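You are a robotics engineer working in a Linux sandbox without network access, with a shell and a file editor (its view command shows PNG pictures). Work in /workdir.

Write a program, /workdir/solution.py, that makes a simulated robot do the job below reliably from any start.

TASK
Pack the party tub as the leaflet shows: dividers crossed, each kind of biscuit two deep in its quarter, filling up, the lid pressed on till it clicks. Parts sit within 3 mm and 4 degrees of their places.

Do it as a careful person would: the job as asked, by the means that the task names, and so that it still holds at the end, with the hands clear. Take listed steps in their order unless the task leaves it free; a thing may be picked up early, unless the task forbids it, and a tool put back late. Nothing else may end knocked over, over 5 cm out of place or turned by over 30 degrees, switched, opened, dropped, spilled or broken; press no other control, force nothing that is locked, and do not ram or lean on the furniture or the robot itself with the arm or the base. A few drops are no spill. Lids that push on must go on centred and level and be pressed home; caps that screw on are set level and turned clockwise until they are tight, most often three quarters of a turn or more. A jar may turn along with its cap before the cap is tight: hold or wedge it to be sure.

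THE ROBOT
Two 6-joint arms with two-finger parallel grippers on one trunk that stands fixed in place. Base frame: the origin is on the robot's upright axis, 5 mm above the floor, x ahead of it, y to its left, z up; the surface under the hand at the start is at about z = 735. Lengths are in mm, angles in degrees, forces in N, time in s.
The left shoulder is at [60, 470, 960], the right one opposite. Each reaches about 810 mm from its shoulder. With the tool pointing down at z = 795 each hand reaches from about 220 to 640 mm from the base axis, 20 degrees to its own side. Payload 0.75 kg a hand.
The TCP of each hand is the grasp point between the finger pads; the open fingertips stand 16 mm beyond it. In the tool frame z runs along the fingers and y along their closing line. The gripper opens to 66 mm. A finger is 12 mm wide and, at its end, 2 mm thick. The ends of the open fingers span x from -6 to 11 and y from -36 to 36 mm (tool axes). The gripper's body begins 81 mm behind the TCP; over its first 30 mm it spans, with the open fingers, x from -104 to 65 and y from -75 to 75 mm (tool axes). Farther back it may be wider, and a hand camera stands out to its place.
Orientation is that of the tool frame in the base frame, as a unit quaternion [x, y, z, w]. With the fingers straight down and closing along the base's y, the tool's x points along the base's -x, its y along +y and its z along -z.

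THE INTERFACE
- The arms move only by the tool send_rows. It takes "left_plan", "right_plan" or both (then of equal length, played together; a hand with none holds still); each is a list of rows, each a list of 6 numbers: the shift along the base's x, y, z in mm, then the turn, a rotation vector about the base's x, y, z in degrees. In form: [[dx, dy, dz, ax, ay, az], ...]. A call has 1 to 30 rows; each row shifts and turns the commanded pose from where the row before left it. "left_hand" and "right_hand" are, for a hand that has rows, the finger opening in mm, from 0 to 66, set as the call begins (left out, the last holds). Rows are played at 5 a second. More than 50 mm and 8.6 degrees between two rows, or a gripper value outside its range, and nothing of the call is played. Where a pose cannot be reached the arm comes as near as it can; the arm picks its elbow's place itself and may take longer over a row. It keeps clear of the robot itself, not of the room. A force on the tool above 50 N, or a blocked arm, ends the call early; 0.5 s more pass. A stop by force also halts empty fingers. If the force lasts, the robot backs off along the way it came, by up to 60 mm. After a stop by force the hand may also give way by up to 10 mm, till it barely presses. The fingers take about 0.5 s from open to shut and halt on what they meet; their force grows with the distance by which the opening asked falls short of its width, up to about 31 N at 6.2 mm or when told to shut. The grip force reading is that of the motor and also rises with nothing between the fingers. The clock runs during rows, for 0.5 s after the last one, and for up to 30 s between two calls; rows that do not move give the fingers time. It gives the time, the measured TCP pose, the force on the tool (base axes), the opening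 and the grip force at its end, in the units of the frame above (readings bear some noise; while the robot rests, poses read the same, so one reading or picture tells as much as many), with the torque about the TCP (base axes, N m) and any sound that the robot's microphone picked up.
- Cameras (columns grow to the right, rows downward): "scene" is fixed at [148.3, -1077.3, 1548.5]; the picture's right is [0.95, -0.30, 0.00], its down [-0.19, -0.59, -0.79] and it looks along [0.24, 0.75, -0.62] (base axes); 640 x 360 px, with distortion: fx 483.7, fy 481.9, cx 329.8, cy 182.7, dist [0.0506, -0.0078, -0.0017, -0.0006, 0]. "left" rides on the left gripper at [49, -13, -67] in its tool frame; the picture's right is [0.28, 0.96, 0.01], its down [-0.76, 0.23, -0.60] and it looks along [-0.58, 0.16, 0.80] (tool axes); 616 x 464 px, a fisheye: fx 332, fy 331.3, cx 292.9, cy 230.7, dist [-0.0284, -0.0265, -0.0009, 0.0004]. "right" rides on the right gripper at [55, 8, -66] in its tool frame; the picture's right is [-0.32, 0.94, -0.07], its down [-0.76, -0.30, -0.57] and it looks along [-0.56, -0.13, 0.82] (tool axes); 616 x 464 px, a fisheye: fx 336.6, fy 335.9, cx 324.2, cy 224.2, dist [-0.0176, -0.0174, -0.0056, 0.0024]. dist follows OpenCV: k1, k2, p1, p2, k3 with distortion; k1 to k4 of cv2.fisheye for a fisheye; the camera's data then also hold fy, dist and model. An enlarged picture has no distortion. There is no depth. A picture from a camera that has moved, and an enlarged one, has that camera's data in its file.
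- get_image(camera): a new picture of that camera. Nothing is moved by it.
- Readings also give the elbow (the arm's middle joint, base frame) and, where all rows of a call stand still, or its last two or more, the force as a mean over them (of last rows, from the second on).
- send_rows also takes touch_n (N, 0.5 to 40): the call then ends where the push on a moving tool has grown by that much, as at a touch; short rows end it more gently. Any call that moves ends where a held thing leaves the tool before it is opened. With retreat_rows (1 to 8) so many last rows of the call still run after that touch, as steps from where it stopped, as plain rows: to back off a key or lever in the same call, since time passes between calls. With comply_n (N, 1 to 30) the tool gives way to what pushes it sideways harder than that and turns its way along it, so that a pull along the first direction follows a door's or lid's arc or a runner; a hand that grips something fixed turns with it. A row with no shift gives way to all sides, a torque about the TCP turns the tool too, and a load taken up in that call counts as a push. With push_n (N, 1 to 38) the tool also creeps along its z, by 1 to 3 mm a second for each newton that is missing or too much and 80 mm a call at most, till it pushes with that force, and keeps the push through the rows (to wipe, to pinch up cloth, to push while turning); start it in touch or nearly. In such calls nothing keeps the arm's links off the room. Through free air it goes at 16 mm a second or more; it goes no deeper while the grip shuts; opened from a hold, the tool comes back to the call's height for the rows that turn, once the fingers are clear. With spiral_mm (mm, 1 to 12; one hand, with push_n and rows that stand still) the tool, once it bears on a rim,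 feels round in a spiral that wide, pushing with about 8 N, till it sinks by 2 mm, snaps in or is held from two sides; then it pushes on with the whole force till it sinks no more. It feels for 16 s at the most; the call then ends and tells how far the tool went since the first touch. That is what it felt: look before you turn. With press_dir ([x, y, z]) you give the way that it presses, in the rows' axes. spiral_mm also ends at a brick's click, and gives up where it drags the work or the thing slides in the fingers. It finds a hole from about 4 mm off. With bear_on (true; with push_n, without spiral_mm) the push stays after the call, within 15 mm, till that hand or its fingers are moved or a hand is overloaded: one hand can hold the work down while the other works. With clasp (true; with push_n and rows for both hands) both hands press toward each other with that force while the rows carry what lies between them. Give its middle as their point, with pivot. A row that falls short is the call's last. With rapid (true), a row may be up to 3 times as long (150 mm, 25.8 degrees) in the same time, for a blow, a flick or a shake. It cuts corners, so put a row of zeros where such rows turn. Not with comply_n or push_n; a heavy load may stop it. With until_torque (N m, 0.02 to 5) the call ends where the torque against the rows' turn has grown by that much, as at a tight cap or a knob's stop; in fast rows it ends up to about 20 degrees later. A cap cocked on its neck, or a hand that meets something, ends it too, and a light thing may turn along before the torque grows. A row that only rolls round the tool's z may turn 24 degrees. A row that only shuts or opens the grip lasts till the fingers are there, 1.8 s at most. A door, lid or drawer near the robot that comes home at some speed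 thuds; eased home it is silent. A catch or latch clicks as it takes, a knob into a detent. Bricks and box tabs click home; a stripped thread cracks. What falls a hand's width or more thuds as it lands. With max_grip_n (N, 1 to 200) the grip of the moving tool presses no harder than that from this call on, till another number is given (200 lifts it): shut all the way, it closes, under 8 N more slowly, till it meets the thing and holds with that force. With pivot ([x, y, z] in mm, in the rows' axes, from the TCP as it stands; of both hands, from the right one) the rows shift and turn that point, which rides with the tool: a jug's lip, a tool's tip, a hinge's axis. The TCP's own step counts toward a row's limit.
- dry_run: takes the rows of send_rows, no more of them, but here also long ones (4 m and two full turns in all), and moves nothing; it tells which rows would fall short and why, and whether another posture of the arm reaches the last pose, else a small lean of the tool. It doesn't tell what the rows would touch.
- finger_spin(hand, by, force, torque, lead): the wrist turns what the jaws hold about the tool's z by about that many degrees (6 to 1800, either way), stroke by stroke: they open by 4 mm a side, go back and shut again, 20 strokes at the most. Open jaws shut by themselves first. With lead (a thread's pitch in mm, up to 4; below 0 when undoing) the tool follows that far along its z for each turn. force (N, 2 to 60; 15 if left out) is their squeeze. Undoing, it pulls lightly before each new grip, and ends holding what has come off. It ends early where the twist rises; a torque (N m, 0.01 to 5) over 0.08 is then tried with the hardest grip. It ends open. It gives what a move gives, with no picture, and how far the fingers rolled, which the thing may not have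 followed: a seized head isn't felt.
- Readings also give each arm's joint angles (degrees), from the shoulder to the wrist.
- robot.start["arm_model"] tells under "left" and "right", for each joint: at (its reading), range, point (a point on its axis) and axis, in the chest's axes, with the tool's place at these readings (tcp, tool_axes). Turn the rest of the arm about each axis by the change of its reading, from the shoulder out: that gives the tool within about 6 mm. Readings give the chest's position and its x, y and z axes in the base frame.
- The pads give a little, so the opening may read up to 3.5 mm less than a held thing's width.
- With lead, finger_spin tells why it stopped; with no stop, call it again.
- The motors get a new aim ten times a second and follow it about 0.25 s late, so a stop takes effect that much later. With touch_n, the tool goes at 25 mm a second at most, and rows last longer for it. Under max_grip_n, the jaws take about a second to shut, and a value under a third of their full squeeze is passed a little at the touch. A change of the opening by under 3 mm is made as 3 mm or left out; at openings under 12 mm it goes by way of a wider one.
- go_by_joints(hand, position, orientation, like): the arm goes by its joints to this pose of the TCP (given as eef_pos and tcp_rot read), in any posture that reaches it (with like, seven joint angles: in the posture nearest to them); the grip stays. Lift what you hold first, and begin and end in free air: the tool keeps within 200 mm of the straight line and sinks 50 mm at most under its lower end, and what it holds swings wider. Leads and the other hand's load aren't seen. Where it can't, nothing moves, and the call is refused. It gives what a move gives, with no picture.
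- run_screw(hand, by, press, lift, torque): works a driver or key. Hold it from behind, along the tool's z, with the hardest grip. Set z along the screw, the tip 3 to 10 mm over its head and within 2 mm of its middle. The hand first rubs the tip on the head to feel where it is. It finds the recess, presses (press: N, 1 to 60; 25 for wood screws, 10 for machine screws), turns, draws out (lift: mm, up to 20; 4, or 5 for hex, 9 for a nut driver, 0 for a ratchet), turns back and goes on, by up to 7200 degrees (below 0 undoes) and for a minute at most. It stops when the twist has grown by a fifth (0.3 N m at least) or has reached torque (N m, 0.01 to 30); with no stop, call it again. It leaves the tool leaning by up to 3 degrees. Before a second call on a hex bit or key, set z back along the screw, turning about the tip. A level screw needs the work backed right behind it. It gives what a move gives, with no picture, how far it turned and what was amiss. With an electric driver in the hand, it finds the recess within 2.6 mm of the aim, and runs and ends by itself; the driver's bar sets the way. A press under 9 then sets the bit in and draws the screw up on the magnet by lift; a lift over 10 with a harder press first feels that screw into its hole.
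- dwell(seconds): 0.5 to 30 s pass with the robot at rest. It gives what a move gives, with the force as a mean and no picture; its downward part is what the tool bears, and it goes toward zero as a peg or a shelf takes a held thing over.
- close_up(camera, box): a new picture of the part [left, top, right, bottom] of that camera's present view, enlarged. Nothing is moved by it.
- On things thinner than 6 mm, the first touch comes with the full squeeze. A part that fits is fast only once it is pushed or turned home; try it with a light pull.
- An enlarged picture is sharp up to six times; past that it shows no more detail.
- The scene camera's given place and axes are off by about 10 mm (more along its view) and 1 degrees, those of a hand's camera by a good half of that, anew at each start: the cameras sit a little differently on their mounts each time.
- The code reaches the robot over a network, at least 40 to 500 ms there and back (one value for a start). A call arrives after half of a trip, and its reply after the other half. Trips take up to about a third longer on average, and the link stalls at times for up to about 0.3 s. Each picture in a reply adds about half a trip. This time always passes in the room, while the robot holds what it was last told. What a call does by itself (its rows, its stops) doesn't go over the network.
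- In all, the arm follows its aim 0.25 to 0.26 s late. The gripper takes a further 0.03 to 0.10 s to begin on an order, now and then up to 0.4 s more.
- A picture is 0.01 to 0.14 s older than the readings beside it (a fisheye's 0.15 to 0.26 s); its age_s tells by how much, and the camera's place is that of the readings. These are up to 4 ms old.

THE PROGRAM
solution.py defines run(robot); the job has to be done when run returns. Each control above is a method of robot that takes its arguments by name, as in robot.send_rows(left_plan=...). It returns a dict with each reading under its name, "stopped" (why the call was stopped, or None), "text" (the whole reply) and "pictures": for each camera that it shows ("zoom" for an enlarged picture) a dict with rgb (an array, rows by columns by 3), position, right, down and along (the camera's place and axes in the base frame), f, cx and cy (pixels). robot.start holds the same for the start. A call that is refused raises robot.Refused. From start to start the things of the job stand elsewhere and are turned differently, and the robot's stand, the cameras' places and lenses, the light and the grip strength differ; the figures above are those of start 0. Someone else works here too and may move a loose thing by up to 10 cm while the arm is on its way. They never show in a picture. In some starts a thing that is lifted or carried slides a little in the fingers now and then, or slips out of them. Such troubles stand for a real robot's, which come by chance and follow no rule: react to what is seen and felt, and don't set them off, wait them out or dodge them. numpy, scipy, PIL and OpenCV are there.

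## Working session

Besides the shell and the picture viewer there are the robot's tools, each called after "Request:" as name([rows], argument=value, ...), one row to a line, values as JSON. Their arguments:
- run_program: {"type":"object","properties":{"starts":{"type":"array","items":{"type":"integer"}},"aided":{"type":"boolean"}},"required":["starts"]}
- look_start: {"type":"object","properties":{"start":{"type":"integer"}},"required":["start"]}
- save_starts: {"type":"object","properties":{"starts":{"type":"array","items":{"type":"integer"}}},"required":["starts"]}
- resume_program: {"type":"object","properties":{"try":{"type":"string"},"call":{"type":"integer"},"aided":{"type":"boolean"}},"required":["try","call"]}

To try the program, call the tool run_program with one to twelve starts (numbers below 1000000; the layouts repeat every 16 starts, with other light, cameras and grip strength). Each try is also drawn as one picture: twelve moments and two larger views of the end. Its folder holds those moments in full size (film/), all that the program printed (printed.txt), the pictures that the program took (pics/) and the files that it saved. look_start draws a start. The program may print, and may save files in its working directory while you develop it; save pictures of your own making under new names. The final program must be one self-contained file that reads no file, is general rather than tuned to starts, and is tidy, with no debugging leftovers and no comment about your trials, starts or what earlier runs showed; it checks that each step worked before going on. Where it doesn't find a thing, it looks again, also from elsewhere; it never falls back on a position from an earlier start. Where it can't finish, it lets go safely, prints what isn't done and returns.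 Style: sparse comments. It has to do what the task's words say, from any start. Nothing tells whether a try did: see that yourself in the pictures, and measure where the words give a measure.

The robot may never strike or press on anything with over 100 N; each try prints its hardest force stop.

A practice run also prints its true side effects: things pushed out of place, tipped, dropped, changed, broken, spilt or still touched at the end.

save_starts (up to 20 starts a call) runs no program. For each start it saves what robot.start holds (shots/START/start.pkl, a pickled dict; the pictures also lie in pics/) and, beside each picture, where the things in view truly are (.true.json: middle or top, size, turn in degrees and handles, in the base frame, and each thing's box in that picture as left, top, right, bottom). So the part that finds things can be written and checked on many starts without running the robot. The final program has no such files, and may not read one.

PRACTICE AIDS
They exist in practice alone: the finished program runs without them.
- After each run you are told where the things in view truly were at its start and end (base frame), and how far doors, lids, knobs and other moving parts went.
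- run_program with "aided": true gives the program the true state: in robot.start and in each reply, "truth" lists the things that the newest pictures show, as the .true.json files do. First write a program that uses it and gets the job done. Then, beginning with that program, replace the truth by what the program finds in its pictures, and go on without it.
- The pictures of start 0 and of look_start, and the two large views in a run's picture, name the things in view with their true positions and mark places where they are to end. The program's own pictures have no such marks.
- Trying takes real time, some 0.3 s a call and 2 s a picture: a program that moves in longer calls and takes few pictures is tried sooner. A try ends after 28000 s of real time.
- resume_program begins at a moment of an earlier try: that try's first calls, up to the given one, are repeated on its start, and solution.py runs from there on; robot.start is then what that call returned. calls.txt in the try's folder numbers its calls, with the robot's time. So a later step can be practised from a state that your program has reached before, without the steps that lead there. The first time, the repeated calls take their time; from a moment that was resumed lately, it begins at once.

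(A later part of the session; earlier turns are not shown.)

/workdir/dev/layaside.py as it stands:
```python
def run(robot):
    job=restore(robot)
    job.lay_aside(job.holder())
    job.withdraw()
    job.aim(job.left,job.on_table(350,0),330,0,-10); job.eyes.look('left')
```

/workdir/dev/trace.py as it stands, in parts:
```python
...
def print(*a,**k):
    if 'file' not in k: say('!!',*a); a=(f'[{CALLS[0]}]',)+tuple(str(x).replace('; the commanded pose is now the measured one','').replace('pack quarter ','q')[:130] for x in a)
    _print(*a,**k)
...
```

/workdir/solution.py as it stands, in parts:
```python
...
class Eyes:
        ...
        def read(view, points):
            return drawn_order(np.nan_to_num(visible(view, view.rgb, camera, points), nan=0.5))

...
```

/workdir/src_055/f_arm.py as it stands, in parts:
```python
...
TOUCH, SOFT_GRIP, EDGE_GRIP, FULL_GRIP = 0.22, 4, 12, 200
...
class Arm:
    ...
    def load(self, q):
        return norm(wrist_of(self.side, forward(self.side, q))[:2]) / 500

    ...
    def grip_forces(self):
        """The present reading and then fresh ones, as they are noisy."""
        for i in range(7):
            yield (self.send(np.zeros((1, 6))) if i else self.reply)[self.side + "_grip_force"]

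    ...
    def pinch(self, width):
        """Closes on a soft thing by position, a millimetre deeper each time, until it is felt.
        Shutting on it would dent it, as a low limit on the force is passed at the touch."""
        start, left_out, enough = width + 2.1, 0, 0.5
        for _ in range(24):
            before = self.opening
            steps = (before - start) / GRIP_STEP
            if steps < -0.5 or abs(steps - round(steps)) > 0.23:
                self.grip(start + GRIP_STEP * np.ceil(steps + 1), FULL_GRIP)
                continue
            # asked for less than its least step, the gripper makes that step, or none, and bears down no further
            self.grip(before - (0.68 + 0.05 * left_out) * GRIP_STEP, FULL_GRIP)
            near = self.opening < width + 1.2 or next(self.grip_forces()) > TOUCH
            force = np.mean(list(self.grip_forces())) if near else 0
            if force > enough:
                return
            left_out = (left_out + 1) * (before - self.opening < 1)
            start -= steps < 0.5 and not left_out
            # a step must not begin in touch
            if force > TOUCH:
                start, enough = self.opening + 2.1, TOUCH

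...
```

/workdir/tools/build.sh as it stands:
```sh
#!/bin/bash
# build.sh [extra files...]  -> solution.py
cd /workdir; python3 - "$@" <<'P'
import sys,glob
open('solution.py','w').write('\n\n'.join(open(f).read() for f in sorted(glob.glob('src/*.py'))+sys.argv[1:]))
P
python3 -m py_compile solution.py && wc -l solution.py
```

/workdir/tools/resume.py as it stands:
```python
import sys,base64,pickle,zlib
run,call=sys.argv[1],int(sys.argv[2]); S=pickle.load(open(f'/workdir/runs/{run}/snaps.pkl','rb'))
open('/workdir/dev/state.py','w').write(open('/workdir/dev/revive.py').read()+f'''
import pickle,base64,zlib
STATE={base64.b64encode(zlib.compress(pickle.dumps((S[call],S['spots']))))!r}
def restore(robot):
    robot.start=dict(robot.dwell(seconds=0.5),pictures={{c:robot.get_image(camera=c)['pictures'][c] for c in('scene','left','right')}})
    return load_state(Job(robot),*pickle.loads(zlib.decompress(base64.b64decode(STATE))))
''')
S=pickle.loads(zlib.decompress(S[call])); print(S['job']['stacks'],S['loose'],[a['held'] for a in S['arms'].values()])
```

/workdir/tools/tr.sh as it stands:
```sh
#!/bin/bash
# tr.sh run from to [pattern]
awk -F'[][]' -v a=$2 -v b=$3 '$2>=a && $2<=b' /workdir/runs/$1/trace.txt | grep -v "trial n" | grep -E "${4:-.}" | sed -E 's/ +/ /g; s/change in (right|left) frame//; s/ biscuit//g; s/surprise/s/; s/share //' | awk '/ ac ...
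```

Request:
resume_program(try="063_start194", call=48, aided=true)

```text
start 194: the program ran to its end; ended at 148 s after 13 calls; force stops 0; side effects: none; picture: runs/064_start194/film.png
truly, at the start (base frame, mm): party tub middle [314.0, -282.0, 756.0], turned -96.0 degrees; tub divider middle [251.0, -602.0, 758.0], turned 170.0 degrees; tub divider middle [228.0, -672.0, 758.0], turned 171.0 degrees; pandan biscuit middle [259.0, 87.0, 743.0], turned -112.0 degrees; pandan biscuit middle [286.0, 142.0, 743.0], turned -69.0 degrees; chocolate biscuit middle [300.0, 1.0, 743.0], turned -131.0 degrees; chocolate biscuit middle [261.0, -45.0, 743.0], turned -129.0 degrees; strawberry biscuit middle [242.0, 31.0, 743.0], turned 127.0 degrees; strawberry biscuit middle [313.0, 56.0, 743.0], turned -144.0 degrees; butter biscuit middle [353.0, 145.0, 743.0], turned 74.0 degrees; butter biscuit middle [199.0, -48.0, 743.0], turned 100.0 degrees; tub lid middle [252.0, -474.0, 757.0], turned -107.0 degrees; biscuit tray middle [271.0, 53.0, 738.0], turned -112.0 degrees; lid board middle [247.0, -549.0, 743.0], turned -99.0 degrees; lower bearing block middle [417.0, 98.0, 742.0], turned -45.0 degrees; middle bearing block middle [501.0, 119.0, 755.0], turned -96.0 degrees
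truly, at the end (base frame, mm): party tub middle [314.0, -282.0, 756.0], turned -96.0 degrees; tub divider middle [379.0, -36.0, 750.0], turned -126.0 degrees; tub divider middle [228.0, -672.0, 758.0], turned 171.0 degrees; pandan biscuit middle [259.0, 87.0, 743.0], turned -112.0 degrees; pandan biscuit middle [286.0, 142.0, 743.0], turned -69.0 degrees; chocolate biscuit middle [300.0, 1.0, 743.0], turned -131.0 degrees; chocolate biscuit middle [261.0, -45.0, 743.0], turned -129.0 degrees; strawberry biscuit middle [242.0, 31.0, 743.0], turned 127.0 degrees; strawberry biscuit middle [313.0, 56.0, 743.0], turned -144.0 degrees; butter biscuit middle [353.0, 145.0, 743.0], turned 74.0 degrees; butter biscuit middle [199.0, -48.0, 743.0], turned 100.0 degrees; tub lid middle [252.0, -474.0, 757.0], turned -107.0 degrees; biscuit tray middle [271.0, 53.0, 738.0], turned -112.0 degrees; lid board middle [247.0, -549.0, 743.0], turned -99.0 degrees; lower bearing block middle [417.0, 98.0, 742.0], turned -45.0 degrees; middle bearing block middle [501.0, 119.0, 755.0], turned -96.0 degrees
```

```bash
cd /workdir && python3 tools/resume.py 063_start194 471 && tools/build.sh dev/state.py dev/layaside.py dev/trace.py; for a in "062_start163 126 135" "062_start163 168 177" "062_start174 572 582"; do echo; echo $a; tools/tr.sh $a | cut -c1-190; done
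```

```text
[['butter biscuit 8', 'butter biscuit 1'], ['strawberry biscuit 6', 'strawberry biscuit 2'], ['chocolate biscuit 7', 'chocolate biscuit 4'], ['pandan biscuit 5', 'pandan biscuit 3']] set() [None, 'lid']
2667 solution.py

062_start163 126 135

[126] grip 51.0 200 -> 50.7 0.0
[127] grip 48.7 200 -> 47.9 0.3
[133] close_on butter 1 tips in thing [-0.1 0.4 6.0] pitch 0 depth -9.7 F 0.0
[133] == note_hold right butter 1
[134] grip 51.9 -> 51.5 0.0
[134] == note_loss butter 1
[134] !! pack thes: the fingers missed the butter 1
[134] == recover
[135] == pack_biscuits
[135] == find_stray butter

062_start163 168 177

[168] grip 46.2 200 -> 45.4 0.1
[169] grip 43.4 200 -> 42.6 0.8
[175] close_on butter 9 tips in thing [-0.7 1.1 5.0] pitch 3 depth -4.1 F 0.3
[175] == note_hold right butter 9
[176] grip 46.3 -> 46.5 0.1
[176] == note_loss butter 9
[176] !! pack thes: the fingers missed the butter 9
[176] == recover
[177] == pack_biscuits
[177] == find_stray butter

062_start174 572 582

[574] close_on pandan 1 tips in thing [-0.0 3.3 13.1] pitch 1 depth 4.8 F 0.1
[574] == note_hold right pandan 1
[581] grip 45.3 -> 45.1 0.1
[581] == note_loss pandan 1
[581] !! pack thes: the fingers missed the pandan 1
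[581] == recover
[582] == pack_biscuits
[582] == find_stray pandan
```

Request:
resume_program(try="063_start194", call=471, aided=true)

```text
start 194: the program ran to its end; ended at 957 s after 11 calls; force stops 0; side effects: none; picture: runs/065_start194/film.png
truly, at the start (base frame, mm): party tub middle [314.0, -282.0, 756.0], turned -96.0 degrees; tub divider middle [251.0, -602.0, 758.0], turned 170.0 degrees; tub divider middle [228.0, -672.0, 758.0], turned 171.0 degrees; pandan biscuit middle [259.0, 87.0, 743.0], turned -112.0 degrees; pandan biscuit middle [286.0, 142.0, 743.0], turned -69.0 degrees; chocolate biscuit middle [300.0, 1.0, 743.0], turned -131.0 degrees; chocolate biscuit middle [261.0, -45.0, 743.0], turned -129.0 degrees; strawberry biscuit middle [242.0, 31.0, 743.0], turned 127.0 degrees; strawberry biscuit middle [313.0, 56.0, 743.0], turned -144.0 degrees; butter biscuit middle [353.0, 145.0, 743.0], turned 74.0 degrees; butter biscuit middle [199.0, -48.0, 743.0], turned 100.0 degrees; tub lid middle [252.0, -474.0, 757.0], turned -107.0 degrees; biscuit tray middle [271.0, 53.0, 738.0], turned -112.0 degrees; lid board middle [247.0, -549.0, 743.0], turned -99.0 degrees; lower bearing block middle [417.0, 98.0, 742.0], turned -45.0 degrees; middle bearing block middle [501.0, 119.0, 755.0], turned -96.0 degrees
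truly, at the end (base frame, mm): party tub middle [314.0, -282.0, 756.0], turned -96.0 degrees; tub divider middle [315.0, -281.0, 754.0], turned -96.0 degrees; tub divider middle [315.0, -281.0, 754.0], turned 174.0 degrees; pandan biscuit middle [357.0, -246.0, 743.0], turned 156.0 degrees; pandan biscuit middle [356.0, -246.0, 755.0], turned 130.0 degrees; chocolate biscuit middle [350.0, -324.0, 755.0], turned -131.0 degrees; chocolate biscuit middle [350.0, -325.0, 743.0], turned 172.0 degrees; strawberry biscuit middle [272.0, -317.0, 743.0], turned -68.0 degrees; strawberry biscuit middle [271.0, -317.0, 755.0], turned -99.0 degrees; butter biscuit middle [279.0, -239.0, 755.0], turned -2.0 degrees; butter biscuit middle [279.0, -239.0, 743.0], turned -4.0 degrees; tub lid middle [371.0, -3.0, 758.0], turned -93.0 degrees; biscuit tray middle [271.0, 53.0, 738.0], turned -112.0 degrees; lid board middle [246.0, -547.0, 743.0], turned -99.0 degrees; lower bearing block middle [417.0, 98.0, 742.0], turned -45.0 degrees; middle bearing block middle [501.0, 119.0, 755.0], turned -96.0 degrees
```

```bash
cd /workdir && python3 - <<'E'
import pickle
for run,a,b in (('062_start163',120,135),('062_start163',160,177),('062_start163',262,279),('062_start174',540,582)):
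    L=pickle.load(open(f'runs/{run}/log.pkl','rb')); print(run)
    print(' '.join(f"[{n}]{L[n][1].get('right_hand',''):.4}>{L[n][2].get('right_opening')}/{L[n][2].get('right_grip_force')}" for n in range(a,b) if L[n][0]=='send_rows'))
E
tools/tr.sh 062_start163 112 126 | cut -c1-200; tools/tr.sh 062_start174 530 550 | cut -c1-200
```

```text
062_start163
[120]>46.2/0.5 [121]>45.9/0.2 [122]>45.9/0.1 [123]>45.9/0.6 [124]>45.9/0.3 [125]>45.9/0.5 [126]51.0>50.7/0.0 [127]48.66>47.9/0.3 [128]>47.9/0.1 [129]>47.9/0.3 [130]>47.9/0.4 [131]>47.9/0.8 [132]>47.9/0.3 [133]>47.9/0.0 [134]51.9>51.5/0.0
062_start163
[160]45.26>44.5/0.6 [161]>44.5/0.0 [162]>44.2/0.2 [163]>44.2/0.0 [164]>44.2/0.0 [165]>44.2/0.1 [166]>44.2/0.0 [167]47.9>48.2/0.0 [168]46.16>45.4/0.1 [169]43.36>42.6/0.8 [170]>42.6/0.3 [171]>42.6/0.0 [172]>42.6/0.2 [173]>42.6/0.2 [174]>42.3/0.1 [175]>42.3/0.3 [176]46.3>46.5/0.1
062_start163
[262]45.26>41.2/0.0 [263]45.26>41.2/0.1 [264]45.26>41.2/0.0 [265]45.26>41.2/0.1 [266]45.26>41.2/0.0 [267]45.26>41.2/0.0 [268]45.26>41.2/0.0 [269]45.26>41.2/0.1 [270]45.26>41.2/0.1 [271]45.26>41.2/0.0 [272]45.26>41.2/0.0 [273]45.26>41.2/0.1 [274]45.26>41.2/0.1 [275]45.26>41.2/0.1 [276]45.26>41.2/0.1 [277]45.26>41.2/0.1 [278]45.2>41.2/0.1
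062_start174
[540]>37.1/0.1 [541]>37.1/0.1 [542]>37.1/0.0 [543]>37.1/0.1 [544]>37.1/0.1 [545]35.06>33.9/0.0 [546]>33.9/0.1 [547]>33.9/0.0 [548]>33.9/0.1 [549]>33.9/0.1 [550]>33.9/0.1 [551]>33.9/0.0 [552]38.88>38.8/0.1 [553]36.76>36.0/0.1 [554]>36.0/0.1 [555]>36.0/0.0 [556]>36.0/0.1 [557]>36.0/0.1 [558]>36.0/0.1 [559]>36.0/0.0 [560]33.96>32.9/0.1 [561]>32.9/0.0 [562]>32.9/0.1 [563]>32.9/0.1 [564]>32.9/0.0 [565]>32.9/0.0 [566]>32.9/0.0 [567]37.88>38.1/0.0 [568]36.06>35.0/0.0 [569]>35.0/0.1 [570]>35.0/0.1 [571]>35.0/0.0 [572]>35.0/0.1 [573]>35.0/0.0 [574]>35.0/0.1 [575]>35.0/0.1 [576]>35.0/0.1 [577]>35.0/0.1 [578]>35.0/0.0 [579]>35.0/0.1 [580]>35.0/0.1 [581]45.28>45.1/0.1

[113] fit right butter 1 n42/42 1.00 s 0.8 =>  [-0.6 0.5 -0.6 -0.0 0.0 0.2] k 0.926
[113] fit right pandan 4 n42/42 1.00 s 1.1 =>  [ 0.1 0.2 -1.0 0.1 -0.2 1.6] k 0.926
[113] fit right pandan 7 n40/42 0.95 s 0.1 =>  [-0.0 0.0 -0.1 -0.0 -0.0 0.2] k 0.926
[113] fit right chocolate 3 n42/42 1.00 s 0.4 =>  [ 0.1 0.0 -0.2 0.1 -0.0 -0.1] k 0.926
[113] notice_biscuits -> ['butter 1', 'pandan 4', 'pandan 7', 'chocolate 3']
[113] == take_biscuit butter 1 right
[114] go right calls 1 err [ 0.1 0.4 -0.1 0.1 -0.2 -0.0] F [3.58, 5.96, 4.42]
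[115] fit right butter 1 n40/42 0.95 s 0.5 =>  [-0.0 0.2 -0.4 -0.0 0.0 -1.1] k 0.926
[116] go right calls 1 err [ 0.4 0.5 0.2 0.1 -0.3 0.0] F [-0.87, -1.75, 3.89]
[117] go right calls 1 err [ 0.2 0.1 -0.3 -0.1 -0.2 -0.1] F [2.87, 6.09, 4.4]
[118] grip 49.2 -> 49.0 0.1
[119] grip 47.0 200 -> 46.2 0.4
[126] grip 51.0 200 -> 50.7 0.0

[530] grip 36.1 200 -> 35.0 0.1
[537] grip 39.9 200 -> 39.9 0.1
[538] grip 37.9 200 -> 37.1 0.1
[545] grip 35.1 200 -> 33.9 0.0
```

```bash
cd /workdir && python3 - <<'E'
s=open('src/f_arm.py').read()
old="near = self.opening < width + 1.2 or next(self.grip_forces()) > TOUCH"
new="near = self.opening < width + 1.5 or next(self.grip_forces()) > 1.5"
assert old in s
open('src/f_arm.py','w').write(s.replace(old,new))
E
tools/build.sh && cp solution.py final_066.py && md5sum solution.py && python3 -m pyflakes solution.py 2>&1 | head; grep -nE "open\(|pickle|truth|say\(|TODO|XXX" solution.py; grep -n "print(" solution.py; sed -n 1,30p solution.py; awk 'length>132' solution.py | wc -l; cat tools/endscore.py
```

```text
2478 solution.py
566d54bc585dbc4a06b859f9b702c2e0  solution.py
python3.13: No module named pyflakes
2468:                print(f"{label}: {problem}")
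2478:        print("Not done:", "; ".join(label for label, _, _ in steps))
"""Packs the party tub: crossed dividers, two layers of biscuits as on the leaflet, lid pressed on."""
import itertools
from collections import Counter
from functools import partial

import cv2
import numpy as np
from scipy import ndimage
from scipy.spatial.transform import Rotation

UP = np.array([0.0, 0.0, 1.0])


class Failed(Exception):
    """A step could not be done."""


# ---------------------------------------------------------------- geometry

def rot(vec):
    return cv2.Rodrigues(np.radians(np.asarray(vec, float)))[0]


def rotvec(R):
    return Rotation.from_matrix(R).as_rotvec(degrees=True)


def rot_y(angle):
    c, s = np.cos(np.radians(angle)), np.sin(np.radians(angle))
    return np.array([[c, 0, s], [0, 1, 0], [-s, 0, c]])
4
# endscore.py < lines "start tubx tuby tubz yaw | name x y z [yaw]; ..."
import sys,numpy as np
S=[153,167,160,149,155,150,154,150,169,159,166,156,168,148,155,168]
for l in sys.stdin:
    if not l.strip(): continue
    h,r=l.split('|'); st,x,y,z,yaw=map(float,h.split()); k=S[int(st)%16]/160; a=np.radians((yaw+45)%90-45); R=np.array([[np.cos(a),-np.sin(a)],[np.sin(a),np.cos(a)]]); o=[]; w=0
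    for t in r.split(';'):
        n,*v=t.split(); v=np.array(v,float); p=(v[:2]-[x,y])@R
        if n in 'DL': e=np.hypot(*p); o.append(f'{n} {e:.1f}/{(v[3]-yaw+45)%90-45:.0f}deg'+(f'/z{v[2]-z-32.1*k:+.1f}' if n=='L' else ''))
        else: e=np.hypot(*(p-np.sign(p)*39.4*k)); o.append(f"{n}{'FB'[int(p[0]>0)]}{'RL'[int(p[1]>0)]}{int(v[2]-z>-7)} {e:.1f}")
        w=max(w,e)
    print(int(st),f'worst {w:.1f}:',', '.join(o))
```

Request:
run_program(starts=[175,176,177,178,179,180,181,182,183,184,185,186])

```text
start 175: the program ran to its end; ended at 859 s after 525 calls; force stops 0; side effects: none; picture: runs/066_start175/film.png
truly, at the start (base frame, mm): party tub middle [439.0, -219.0, 759.0], turned -98.0 degrees; tub divider middle [407.0, -584.0, 761.0], turned 176.0 degrees; tub divider middle [396.0, -625.0, 761.0], turned 172.0 degrees; chocolate biscuit middle [345.0, 28.0, 745.0], turned -92.0 degrees; chocolate biscuit middle [308.0, 98.0, 745.0], turned -51.0 degrees; pandan biscuit middle [388.0, 65.0, 745.0], turned -82.0 degrees; pandan biscuit middle [360.0, 135.0, 745.0], turned -164.0 degrees; strawberry biscuit middle [415.0, 2.0, 745.0], turned -84.0 degrees; strawberry biscuit middle [290.0, 162.0, 745.0], turned 84.0 degrees; butter biscuit middle [359.0, -46.0, 745.0], turned -37.0 degrees; butter biscuit middle [366.0, 205.0, 745.0], turned 0.0 degrees; tub lid middle [417.0, -448.0, 760.0], turned 107.0 degrees; biscuit tray middle [353.0, 81.0, 739.0], turned -73.0 degrees; lid board middle [412.0, -511.0, 745.0], turned -94.0 degrees; lower bearing block middle [476.0, 231.0, 743.0], turned -56.0 degrees; middle bearing block middle [529.0, 190.0, 754.0], turned -27.0 degrees
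truly, at the end (base frame, mm): party tub middle [437.0, -221.0, 759.0], turned -98.0 degrees; tub divider middle [437.0, -221.0, 756.0], turned -98.0 degrees; tub divider middle [438.0, -221.0, 756.0], turned 172.0 degrees; chocolate biscuit middle [483.0, -187.0, 745.0], turned -167.0 degrees; chocolate biscuit middle [484.0, -186.0, 757.0], turned -127.0 degrees; pandan biscuit middle [470.0, -267.0, 745.0], turned -157.0 degrees; pandan biscuit middle [474.0, -268.0, 757.0], turned -6.0 degrees; strawberry biscuit middle [390.0, -256.0, 745.0], turned -175.0 degrees; strawberry biscuit middle [390.0, -256.0, 757.0], turned 18.0 degrees; butter biscuit middle [403.0, -174.0, 745.0], turned -21.0 degrees; butter biscuit middle [401.0, -175.0, 757.0], turned -22.0 degrees; tub lid middle [437.0, -221.0, 793.0], turned 172.0 degrees; lid board middle [412.0, -510.0, 745.0], turned -94.0 degrees; handwheel roller middle [370.0, 666.0, 769.0], turned -28.0 degrees; lower bearing block middle [409.0, 321.0, 743.0], turned -94.0 degrees; middle bearing block middle [483.0, 303.0, 754.0], turned -136.0 degrees
pack the biscuits: the strawberry biscuit 5 has moved

start 176: the program ran to its end; ended at 847 s after 523 calls; force stops 0; side effects: none; picture: runs/066_start176/film.png
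truly, at the start (base frame, mm): party tub middle [383.0, -60.0, 757.0], turned -98.0 degrees; tub divider middle [326.0, -404.0, 759.0], turned -174.0 degrees; tub divider middle [347.0, -438.0, 759.0], turned -175.0 degrees; pandan biscuit middle [371.0, 67.0, 744.0], turned 18.0 degrees; pandan biscuit middle [302.0, 269.0, 744.0], turned -10.0 degrees; chocolate biscuit middle [391.0, 127.0, 744.0], turned 37.0 degrees; chocolate biscuit middle [326.0, 204.0, 744.0], turned -118.0 degrees; strawberry biscuit middle [306.0, 137.0, 744.0], turned 66.0 degrees; strawberry biscuit middle [378.0, 229.0, 744.0], turned 40.0 degrees; butter biscuit middle [385.0, 293.0, 744.0], turned 77.0 degrees; butter biscuit middle [313.0, 83.0, 744.0], turned -99.0 degrees; tub lid middle [305.0, -270.0, 758.0], turned -165.0 degrees; middle bearing block middle [486.0, 348.0, 754.0], turned -96.0 degrees; upper bearing block middle [543.0, 326.0, 752.0], turned -40.0 degrees; lower bearing block middle [441.0, 391.0, 743.0], turned -52.0 degrees; lower bearing block middle [356.0, 378.0, 743.0], turned -107.0 degrees
truly, at the end (base frame, mm): party tub middle [382.0, -62.0, 757.0], turned -98.0 degrees; tub divider middle [382.0, -62.0, 755.0], turned -98.0 degrees; tub divider middle [382.0, -61.0, 755.0], turned 172.0 degrees; pandan biscuit middle [425.0, -28.0, 744.0], turned 18.0 degrees; pandan biscuit middle [424.0, -29.0, 756.0], turned 50.0 degrees; chocolate biscuit middle [413.0, -104.0, 744.0], turned 128.0 degrees; chocolate biscuit middle [414.0, -103.0, 756.0], turned -71.0 degrees; strawberry biscuit middle [341.0, -94.0, 744.0], turned 36.0 degrees; strawberry biscuit middle [341.0, -94.0, 756.0], turned 133.0 degrees; butter biscuit middle [351.0, -18.0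, 756.0], turned -60.0 degrees; butter biscuit middle [351.0, -20.0, 744.0], turned 155.0 degrees; tub lid middle [382.0, -62.0, 788.0], turned -98.0 degrees; lower bearing block middle [356.0, 378.0, 743.0], turned -107.0 degrees; lid board middle [319.0, -338.0, 744.0], turned -84.0 degrees; lower bearing block middle [441.0, 391.0, 743.0], turned -52.0 degrees; middle bearing block middle [484.0, 471.0, 754.0], turned -62.0 degrees

start 177: the program ran to its end; ended at 721 s after 428 calls; force stops 0; side effects: none; picture: runs/066_start177/film.png
truly, at the start (base frame, mm): party tub middle [401.0, -345.0, 760.0], turned -95.0 degrees; tub divider middle [297.0, -692.0, 761.0], turned 157.0 degrees; tub divider middle [296.0, -741.0, 761.0], turned 157.0 degrees; pandan biscuit middle [369.0, 54.0, 745.0], turned -62.0 degrees; pandan biscuit middle [418.0, -16.0, 745.0], turned 78.0 degrees; chocolate biscuit middle [352.0, -188.0, 745.0], turned -126.0 degrees; chocolate biscuit middle [436.0, -118.0, 745.0], turned 88.0 degrees; strawberry biscuit middle [368.0, -119.0, 745.0], turned 99.0 degrees; strawberry biscuit middle [437.0, 56.0, 745.0], turned 148.0 degrees; butter biscuit middle [348.0, -25.0, 745.0], turned -80.0 degrees; butter biscuit middle [437.0, -181.0, 745.0], turned 164.0 degrees; tub lid middle [319.0, -558.0, 760.0], turned 2.0 degrees; biscuit tray middle [394.0, -69.0, 740.0], turned -90.0 degrees; lower bearing block middle [542.0, 63.0, 745.0], turned -49.0 degrees; lower bearing block middle [561.0, 150.0, 745.0], turned -45.0 degrees; middle bearing block middle [673.0, 38.0, 756.0], turned -101.0 degrees
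truly, at the end (base frame, mm): party tub middle [399.0, -346.0, 760.0], turned -95.0 degrees; tub divider middle [399.0, -346.0, 757.0], turned -95.0 degrees; tub divider middle [399.0, -346.0, 757.0], turned 174.0 degrees; pandan biscuit middle [444.0, -309.0, 758.0], turned -152.0 degrees; pandan biscuit middle [443.0, -310.0, 746.0], turned 153.0 degrees; chocolate biscuit middle [435.0, -390.0, 746.0], turned 175.0 degrees; chocolate biscuit middle [437.0, -390.0, 758.0], turned 73.0 degrees; strawberry biscuit middle [355.0, -382.0, 746.0], turned 40.0 degrees; strawberry biscuit middle [355.0, -384.0, 758.0], turned 92.0 degrees; butter biscuit middle [363.0, -301.0, 758.0], turned -96.0 degrees; butter biscuit middle [362.0, -303.0, 746.0], turned 134.0 degrees; tub lid middle [399.0, -346.0, 794.0], turned -5.0 degrees; lid board middle [326.0, -624.0, 746.0], turned -113.0 degrees; handwheel roller middle [694.0, 496.0, 772.0], turned -107.0 degrees

start 178: the program ran to its end; ended at 1001 s after 568 calls; force stops 0; side effects: none; picture: runs/066_start178/film.png
truly, at the start (base frame, mm): party tub middle [314.0, -282.0, 756.0], turned -96.0 degrees; tub divider middle [251.0, -602.0, 758.0], turned 170.0 degrees; tub divider middle [228.0, -672.0, 758.0], turned 171.0 degrees; pandan biscuit middle [259.0, 87.0, 743.0], turned -112.0 degrees; pandan biscuit middle [286.0, 142.0, 743.0], turned -69.0 degrees; chocolate biscuit middle [300.0, 1.0, 743.0], turned -131.0 degrees; chocolate biscuit middle [261.0, -45.0, 743.0], turned -129.0 degrees; strawberry biscuit middle [242.0, 31.0, 743.0], turned 127.0 degrees; strawberry biscuit middle [313.0, 56.0, 743.0], turned -144.0 degrees; butter biscuit middle [353.0, 145.0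, 743.0], turned 74.0 degrees; butter biscuit middle [199.0, -48.0, 743.0], turned 100.0 degrees; tub lid middle [252.0, -474.0, 757.0], turned -107.0 degrees; lower bearing block middle [417.0, 98.0, 742.0], turned -45.0 degrees; biscuit tray middle [271.0, 53.0, 738.0], turned -112.0 degrees; middle bearing block middle [501.0, 119.0, 755.0], turned -96.0 degrees; lid board middle [247.0, -549.0, 743.0], turned -99.0 degrees
truly, at the end (base frame, mm): party tub middle [313.0, -282.0, 756.0], turned -96.0 degrees; tub divider middle [314.0, -282.0, 754.0], turned -96.0 degrees; tub divider middle [314.0, -282.0, 754.0], turned 174.0 degrees; pandan biscuit middle [357.0, -246.0, 743.0], turned -130.0 degrees; pandan biscuit middle [356.0, -247.0, 755.0], turned -110.0 degrees; chocolate biscuit middle [347.0, -325.0, 755.0], turned -131.0 degrees; chocolate biscuit middle [348.0, -325.0, 743.0], turned 171.0 degrees; strawberry biscuit middle [270.0, -317.0, 755.0], turned 6.0 degrees; butter biscuit middle [278.0, -238.0, 755.0], turned -137.0 degrees; butter biscuit middle [280.0, -238.0, 743.0], turned 15.0 degrees; tub lid middle [313.0, -282.0, 789.0], turned -96.0 degrees; lid board middle [247.0, -549.0, 743.0], turned -99.0 degrees; handwheel roller middle [504.0, 661.0, 771.0], turned -44.0 degrees; lower bearing block middle [434.0, 239.0, 742.0], turned -59.0 degrees; middle bearing block middle [509.0, 216.0, 755.0], turned -79.0 degrees; roller rest middle [526.0, 706.0, 754.0], turned -44.0 degrees

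start 179: the program ran to its end; ended at 978 s after 561 calls; force stops 0; side effects: none; picture: runs/066_start179/film.png
truly, at the start (base frame, mm): party tub middle [486.0, -114.0, 769.0], turned -84.0 degrees; tub divider middle [628.0, -431.0, 771.0], turned -163.0 degrees; tub divider middle [663.0, -468.0, 771.0], turned -136.0 degrees; chocolate biscuit middle [433.0, 33.0, 757.0], turned 94.0 degrees; chocolate biscuit middle [332.0, 154.0, 757.0], turned -49.0 degrees; pandan biscuit middle [431.0, 150.0, 757.0], turned 166.0 degrees; pandan biscuit middle [410.0, 84.0, 757.0], turned -93.0 degrees; strawberry biscuit middle [399.0, 249.0, 757.0], turned -66.0 degrees; strawberry biscuit middle [347.0, 101.0, 757.0], turned -86.0 degrees; butter biscuit middle [334.0, 217.0, 757.0], turned 6.0 degrees; butter biscuit middle [342.0, 6.0, 757.0], turned -169.0 degrees; tub lid middle [576.0, -302.0, 770.0], turned -21.0 degrees; biscuit tray middle [382.0, 133.0, 752.0], turned -84.0 degrees; lower bearing block middle [508.0, 288.0, 757.0], turned -56.0 degrees; lower bearing block middle [461.0, 365.0, 757.0], turned -35.0 degrees; middle bearing block middle [620.0, 282.0, 769.0], turned -16.0 degrees
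truly, at the end (base frame, mm): party tub middle [487.0, -115.0, 769.0], turned -84.0 degrees; tub divider middle [487.0, -115.0, 767.0], turned -84.0 degrees; tub divider middle [487.0, -114.0, 767.0], turned -174.0 degrees; chocolate biscuit middle [520.0, -75.0, 768.0], turned -160.0 degrees; pandan biscuit middle [529.0, -147.0, 768.0], turned 70.0 degrees; pandan biscuit middle [529.0, -147.0, 757.0], turned -174.0 degrees; strawberry biscuit middle [455.0, -154.0, 768.0], turned -130.0 degrees; strawberry biscuit middle [456.0, -153.0, 757.0], turned 179.0 degrees; butter biscuit middle [448.0, -82.0, 768.0], turned -14.0 degrees; butter biscuit middle [448.0, -83.0, 757.0], turned 146.0 degrees; tub lid middle [487.0, -115.0, 799.0], turned 6.0 degrees; lower bearing block middle [461.0, 365.0, 757.0], turned -35.0 degrees; middle bearing block middle [528.0, 437.0, 769.0], turned -78.0 degrees; lower bearing block middle [508.0, 288.0, 757.0], turned -56.0 degrees; handwheel roller middle [397.0, 759.0, 785.0], turned -66.0 degrees; lid board middle [583.0, -383.0, 757.0], turned -47.0 degrees
pack the biscuits: the strawberry biscuit 7 has moved

start 180: the program ran to its end; ended at 1121 s after 610 calls; force stops 0; side effects: none; picture: runs/066_start180/film.png
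truly, at the start (base frame, mm): party tub middle [422.0, -43.0, 761.0], turned -99.0 degrees; tub divider middle [411.0, -379.0, 763.0], turned -166.0 degrees; tub divider middle [423.0, -417.0, 763.0], turned -168.0 degrees; chocolate biscuit middle [423.0, 273.0, 749.0], turned -60.0 degrees; chocolate biscuit middle [352.0, 113.0, 749.0], turned -87.0 degrees; pandan biscuit middle [360.0, 262.0, 749.0], turned -174.0 degrees; pandan biscuit middle [435.0, 133.0, 749.0], turned -25.0 degrees; strawberry biscuit middle [354.0, 178.0, 749.0], turned 18.0 degrees; strawberry biscuit middle [459.0, 323.0, 749.0], turned 61.0 degrees; butter biscuit middle [426.0, 186.0, 749.0], turned 48.0 degrees; butter biscuit middle [365.0, 317.0, 749.0], turned -104.0 degrees; tub lid middle [388.0, -271.0, 762.0], turned 23.0 degrees; biscuit tray middle [403.0, 224.0, 744.0], turned -91.0 degrees; lower bearing block middle [543.0, 363.0, 748.0], turned -88.0 degrees; middle bearing block middle [597.0, 328.0, 760.0], turned -55.0 degrees; lower bearing block middle [475.0, 448.0, 748.0], turned -47.0 degrees
truly, at the end (base frame, mm): party tub middle [422.0, -44.0, 761.0], turned -100.0 degrees; tub divider middle [422.0, -44.0, 759.0], turned 80.0 degrees; tub divider middle [422.0, -44.0, 759.0], turned 170.0 degrees; chocolate biscuit middle [465.0, -12.0, 760.0], turned -79.0 degrees; pandan biscuit middle [453.0, -88.0, 760.0], turned -150.0 degrees; pandan biscuit middle [454.0, -87.0, 748.0], turned -27.0 degrees; strawberry biscuit middle [378.0, -74.0, 748.0], turned 27.0 degrees; strawberry biscuit middle [377.0, -75.0, 760.0], turned 9.0 degrees; butter biscuit middle [392.0, 1.0, 748.0], turned -147.0 degrees; butter biscuit middle [391.0, -1.0, 760.0],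 turned -28.0 degrees; tub lid middle [422.0, -44.0, 793.0], turned 80.0 degrees; lower bearing block middle [475.0, 448.0, 748.0], turned -47.0 degrees; lid board middle [394.0, -314.0, 748.0], turned -76.0 degrees; middle bearing block middle [569.0, 430.0, 760.0], turned -115.0 degrees; lower bearing block middle [543.0, 363.0, 748.0], turned -88.0 degrees; biscuit tray middle [403.0, 224.0, 744.0], turned -91.0 degrees
pack the biscuits: the pandan biscuit 5 has moved

start 181: the program ran to its end; ended at 1026 s after 573 calls; force stops 0; side effects: none; picture: runs/066_start181/film.png
truly, at the start (base frame, mm): party tub middle [420.0, -34.0, 763.0], turned -67.0 degrees; tub divider middle [434.0, -371.0, 764.0], turned -173.0 degrees; tub divider middle [434.0, -406.0, 764.0], turned -167.0 degrees; pandan biscuit middle [316.0, 181.0, 750.0], turned -135.0 degrees; pandan biscuit middle [292.0, 311.0, 750.0], turned 0.0 degrees; chocolate biscuit middle [249.0, 150.0, 750.0], turned -97.0 degrees; chocolate biscuit middle [319.0, 115.0, 750.0], turned -175.0 degrees; strawberry biscuit middle [233.0, 303.0, 750.0], turned -80.0 degrees; strawberry biscuit middle [309.0, 250.0, 750.0], turned -175.0 degrees; butter biscuit middle [263.0, 99.0, 750.0], turned 115.0 degrees; butter biscuit middle [247.0, 220.0, 750.0], turned 111.0 degrees; tub lid middle [439.0, -258.0, 763.0], turned -80.0 degrees; middle bearing block middle [471.0, 316.0, 762.0], turned -137.0 degrees; biscuit tray middle [281.0, 198.0, 746.0], turned -82.0 degrees; lower bearing block middle [395.0, 375.0, 750.0], turned -31.0 degrees; upper bearing block middle [514.0, 382.0, 761.0], turned -131.0 degrees
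truly, at the end (base frame, mm): party tub middle [420.0, -35.0, 763.0], turned -67.0 degrees; tub divider middle [420.0, -35.0, 761.0], turned -67.0 degrees; tub divider middle [420.0, -35.0, 761.0], turned 23.0 degrees; pandan biscuit middle [442.0, 14.0, 762.0], turned 164.0 degrees; pandan biscuit middle [441.0, 13.0, 750.0], turned -31.0 degrees; chocolate biscuit middle [468.0, -54.0, 762.0], turned -51.0 degrees; chocolate biscuit middle [469.0, -54.0, 750.0], turned -175.0 degrees; strawberry biscuit middle [401.0, -85.0, 762.0], turned -19.0 degrees; strawberry biscuit middle [400.0, -83.0, 750.0], turned 110.0 degrees; butter biscuit middle [372.0, -15.0, 750.0], turned 174.0 degrees; butter biscuit middle [372.0, -15.0, 762.0], turned -54.0 degrees; tub lid middle [420.0, -35.0, 794.0], turned -67.0 degrees; lower bearing block middle [404.0, 459.0, 750.0], turned -81.0 degrees; lower bearing block middle [395.0, 375.0, 750.0], turned -31.0 degrees; middle bearing block middle [477.0, 454.0, 762.0], turned -78.0 degrees; upper bearing block middle [514.0, 382.0, 761.0], turned -131.0 degrees
pack the biscuits: the chocolate biscuit 2 has left the fingers

start 182: the program ran to its end; ended at 794 s after 502 calls; force stops 0; side effects: none; picture: runs/066_start182/film.png
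truly, at the start (base frame, mm): party tub middle [327.0, -246.0, 772.0], turned -103.0 degrees; tub divider middle [329.0, -576.0, 773.0], turned 175.0 degrees; tub divider middle [314.0, -642.0, 773.0], turned 176.0 degrees; chocolate biscuit middle [385.0, -40.0, 759.0], turned 8.0 degrees; chocolate biscuit middle [453.0, 95.0, 759.0], turned 71.0 degrees; pandan biscuit middle [350.0, 49.0, 759.0], turned 5.0 degrees; pandan biscuit middle [337.0, -5.0, 759.0], turned 95.0 degrees; strawberry biscuit middle [439.0, 16.0, 759.0], turned -44.0 degrees; strawberry biscuit middle [360.0, -95.0, 759.0], turned -62.0 degrees; butter biscuit middle [309.0, -81.0, 759.0], turned 61.0 degrees; butter biscuit middle [385.0, 108.0, 759.0], turned 94.0 degrees; tub lid middle [354.0, -449.0, 772.0], turned -92.0 degrees; biscuit tray middle [378.0, 11.0, 754.0], turned -108.0 degrees; lid board middle [335.0, -509.0, 759.0], turned -95.0 degrees; lower bearing block middle [553.0, 123.0, 758.0], turned -103.0 degrees; lower bearing block middle [535.0, 175.0, 758.0], turned -96.0 degrees
truly, at the end (base frame, mm): party tub middle [328.0, -246.0, 772.0], turned -103.0 degrees; tub divider middle [328.0, -246.0, 769.0], turned -103.0 degrees; tub divider middle [328.0, -246.0, 769.0], turned 166.0 degrees; chocolate biscuit middle [373.0, -217.0, 759.0], turned 83.0 degrees; chocolate biscuit middle [373.0, -218.0, 770.0], turned 97.0 degrees; pandan biscuit middle [357.0, -292.0, 770.0], turned 81.0 degrees; pandan biscuit middle [356.0, -292.0, 759.0], turned 20.0 degrees; strawberry biscuit middle [282.0, -274.0, 770.0], turned 4.0 degrees; strawberry biscuit middle [282.0, -275.0, 759.0], turned -47.0 degrees; butter biscuit middle [301.0, -201.0, 759.0], turned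 106.0 degrees; butter biscuit middle [300.0, -202.0, 770.0], turned 121.0 degrees; tub lid middle [328.0, -246.0, 803.0], turned -13.0 degrees; lid board middle [335.0, -509.0, 759.0], turned -95.0 degrees; handwheel roller middle [633.0, 602.0, 783.0], turned -78.0 degrees; party tub leaflet middle [671.0, -335.0, 882.0], turned -98.0 degrees; lower bearing block middle [535.0, 175.0, 758.0], turned -96.0 degrees
pack the biscuits: the strawberry biscuit 3 has moved

start 183: the program ran to its end; ended at 995 s after 516 calls; force stops 0; side effects: none; picture: runs/066_start183/film.png
truly, at the start (base frame, mm): party tub middle [374.0, -251.0, 769.0], turned -99.0 degrees; tub divider middle [292.0, -584.0, 770.0], turned 180.0 degrees; tub divider middle [301.0, -615.0, 770.0], turned 172.0 degrees; pandan biscuit middle [314.0, 183.0, 756.0], turned -94.0 degrees; pandan biscuit middle [366.0, 27.0, 756.0], turned 0.0 degrees; chocolate biscuit middle [302.0, -23.0, 756.0], turned 72.0 degrees; chocolate biscuit middle [304.0, 127.0, 756.0], turned 37.0 degrees; strawberry biscuit middle [302.0, 36.0, 756.0], turned 152.0 degrees; strawberry biscuit middle [379.0, -41.0, 756.0], turned -111.0 degrees; butter biscuit middle [363.0, 202.0, 756.0], turned 7.0 degrees; butter biscuit middle [388.0, 87.0, 756.0], turned 157.0 degrees; tub lid middle [292.0, -463.0, 769.0], turned -161.0 degrees; lower bearing block middle [410.0, 283.0, 756.0], turned -80.0 degrees; lower bearing block middle [484.0, 176.0, 756.0], turned -102.0 degrees; biscuit tray middle [335.0, 72.0, 752.0], turned -90.0 degrees; upper bearing block middle [552.0, 232.0, 767.0], turned -51.0 degrees
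truly, at the end (base frame, mm):

start 184: the program ran to its end; ended at 800 s after 496 calls; force stops 0; side effects: none; picture: runs/066_start184/film.png
truly, at the start (base frame, mm): party tub middle [472.0, -197.0, 766.0], turned -73.0 degrees; tub divider middle [499.0, -559.0, 767.0], turned 158.0 degrees; tub divider middle [494.0, -627.0, 767.0], turned -178.0 degrees; pandan biscuit middle [355.0, -45.0, 752.0], turned -145.0 degrees; pandan biscuit middle [404.0, 99.0, 752.0], turned -150.0 degrees; chocolate biscuit middle [329.0, 151.0, 752.0], turned -147.0 degrees; chocolate biscuit middle [415.0, 190.0, 752.0], turned 60.0 degrees; strawberry biscuit middle [339.0, 88.0, 752.0], turned 22.0 degrees; strawberry biscuit middle [335.0, 17.0, 752.0], turned 159.0 degrees; butter biscuit middle [425.0, 45.0, 752.0], turned -148.0 degrees; butter biscuit middle [421.0, -45.0, 752.0], turned 81.0 degrees; tub lid middle [477.0, -420.0, 766.0], turned 97.0 degrees; biscuit tray middle [387.0, 68.0, 746.0], turned -86.0 degrees; lower bearing block middle [515.0, 206.0, 750.0], turned -60.0 degrees; lower bearing block middle [496.0, 262.0, 750.0], turned -95.0 degrees; middle bearing block middle [580.0, 178.0, 762.0], turned -49.0 degrees
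truly, at the end (base frame, mm):

start 185: the program ran to its end; ended at 1150 s after 625 calls; force stops 0; side effects: none; picture: runs/066_start185/film.png
truly, at the start (base frame, mm): party tub middle [402.0, -206.0, 764.0], turned -97.0 degrees; tub divider middle [371.0, -567.0, 766.0], turned 152.0 degrees; tub divider middle [324.0, -623.0, 766.0], turned 147.0 degrees; pandan biscuit middle [329.0, 52.0, 751.0], turned 169.0 degrees; pandan biscuit middle [407.0, 26.0, 751.0], turned -172.0 degrees; chocolate biscuit middle [412.0, 161.0, 751.0], turned -118.0 degrees; chocolate biscuit middle [391.0, 99.0, 751.0], turned -76.0 degrees; strawberry biscuit middle [315.0, -16.0, 751.0], turned -77.0 degrees; strawberry biscuit middle [390.0, -29.0, 751.0], turned -101.0 degrees; butter biscuit middle [351.0, 172.0, 751.0], turned -87.0 degrees; butter biscuit middle [338.0, 115.0, 751.0], turned 59.0 degrees; tub lid middle [405.0, -463.0, 765.0], turned -25.0 degrees; biscuit tray middle [364.0, 70.0, 746.0], turned -97.0 degrees; lid board middle [404.0, -506.0, 751.0], turned -118.0 degrees; middle bearing block middle [577.0, 158.0, 761.0], turned -87.0 degrees; lower bearing block middle [542.0, 215.0, 750.0], turned -114.0 degrees
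truly, at the end (base frame, mm): party tub middle [401.0, -206.0, 764.0], turned -97.0 degrees; tub divider middle [401.0, -206.0, 762.0], turned -97.0 degrees; tub divider middle [401.0, -207.0, 762.0], turned 173.0 degrees; pandan biscuit middle [444.0, -171.0, 751.0], turned 94.0 degrees; pandan biscuit middle [445.0, -171.0, 763.0], turned -112.0 degrees; chocolate biscuit middle [433.0, -249.0, 763.0], turned -38.0 degrees; chocolate biscuit middle [436.0, -249.0, 751.0], turned 85.0 degrees; strawberry biscuit middle [356.0, -239.0, 751.0], turned -2.0 degrees; strawberry biscuit middle [358.0, -239.0, 763.0], turned -71.0 degrees; butter biscuit middle [368.0, -162.0, 763.0], turned -82.0 degrees; butter biscuit middle [367.0, -162.0, 751.0], turned -23.0 degrees; tub lid middle [401.0, -206.0, 797.0], turned -7.0 degrees; lid board middle [404.0, -506.0, 751.0], turned -118.0 degrees; handwheel roller middle [514.0, 632.0, 776.0], turned -40.0 degrees; lower bearing block middle [519.0, 293.0, 750.0], turned -41.0 degrees; roller rest middle [532.0, 674.0, 760.0], turned -40.0 degrees
pack the biscuits: the chocolate biscuit 5 has moved

start 186: the program ran to its end; ended at 924 s after 553 calls; force stops 0; side effects: none; picture: runs/066_start186/film.png
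truly, at the start (base frame, mm): party tub middle [405.0, -177.0, 767.0], turned -68.0 degrees; tub divider middle [460.0, -527.0, 768.0], turned -173.0 degrees; tub divider middle [467.0, -584.0, 768.0], turned 167.0 degrees; chocolate biscuit middle [280.0, 111.0, 753.0], turned -124.0 degrees; chocolate biscuit middle [374.0, -3.0, 753.0], turned -167.0 degrees; pandan biscuit middle [266.0, 195.0, 753.0], turned -110.0 degrees; pandan biscuit middle [311.0, -30.0, 753.0], turned -75.0 degrees; strawberry biscuit middle [354.0, 109.0, 753.0], turned 92.0 degrees; strawberry biscuit middle [300.0, 41.0, 753.0], turned 77.0 degrees; butter biscuit middle [346.0, 188.0, 753.0], turned -106.0 degrees; butter biscuit middle [365.0, 51.0, 753.0], turned -74.0 degrees; tub lid middle [426.0, -407.0, 767.0], turned -80.0 degrees; biscuit tray middle [318.0, 83.0, 748.0], turned -82.0 degrees; lower bearing block middle [433.0, 232.0, 751.0], turned -122.0 degrees; middle bearing block middle [518.0, 249.0, 763.0], turned -80.0 degrees; middle bearing block middle [507.0, 315.0, 763.0], turned -39.0 degrees
truly, at the end (base frame, mm): party tub middle [403.0, -182.0, 767.0], turned -68.0 degrees; tub divider middle [403.0, -182.0, 764.0], turned -68.0 degrees; tub divider middle [404.0, -182.0, 764.0], turned -158.0 degrees; chocolate biscuit middle [427.0, -128.0, 765.0], turned -170.0 degrees; chocolate biscuit middle [424.0, -128.0, 753.0], turned -168.0 degrees; pandan biscuit middle [456.0, -204.0, 765.0], turned 164.0 degrees; strawberry biscuit middle [380.0, -234.0, 765.0], turned 41.0 degrees; butter biscuit middle [350.0, -159.0, 765.0], turned 138.0 degrees; butter biscuit middle [350.0, -159.0, 753.0], turned 122.0 degrees; tub lid middle [403.0, -182.0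, 801.0], turned -68.0 degrees; lid board middle [451.0, -455.0, 753.0], turned -83.0 degrees; lower bearing block middle [434.0, 358.0, 751.0], turned -56.0 degrees; upper bearing block middle [530.0, 378.0, 762.0], turned -117.0 degrees; middle bearing block middle [507.0, 315.0, 763.0], turned -39.0 degrees; bridge bar middle [567.0, 553.0, 748.0], turned -84.0 degrees; lower bearing block middle [433.0, 232.0, 751.0], turned -122.0 degrees
press the lid on: the lid lies askew on the tub
```

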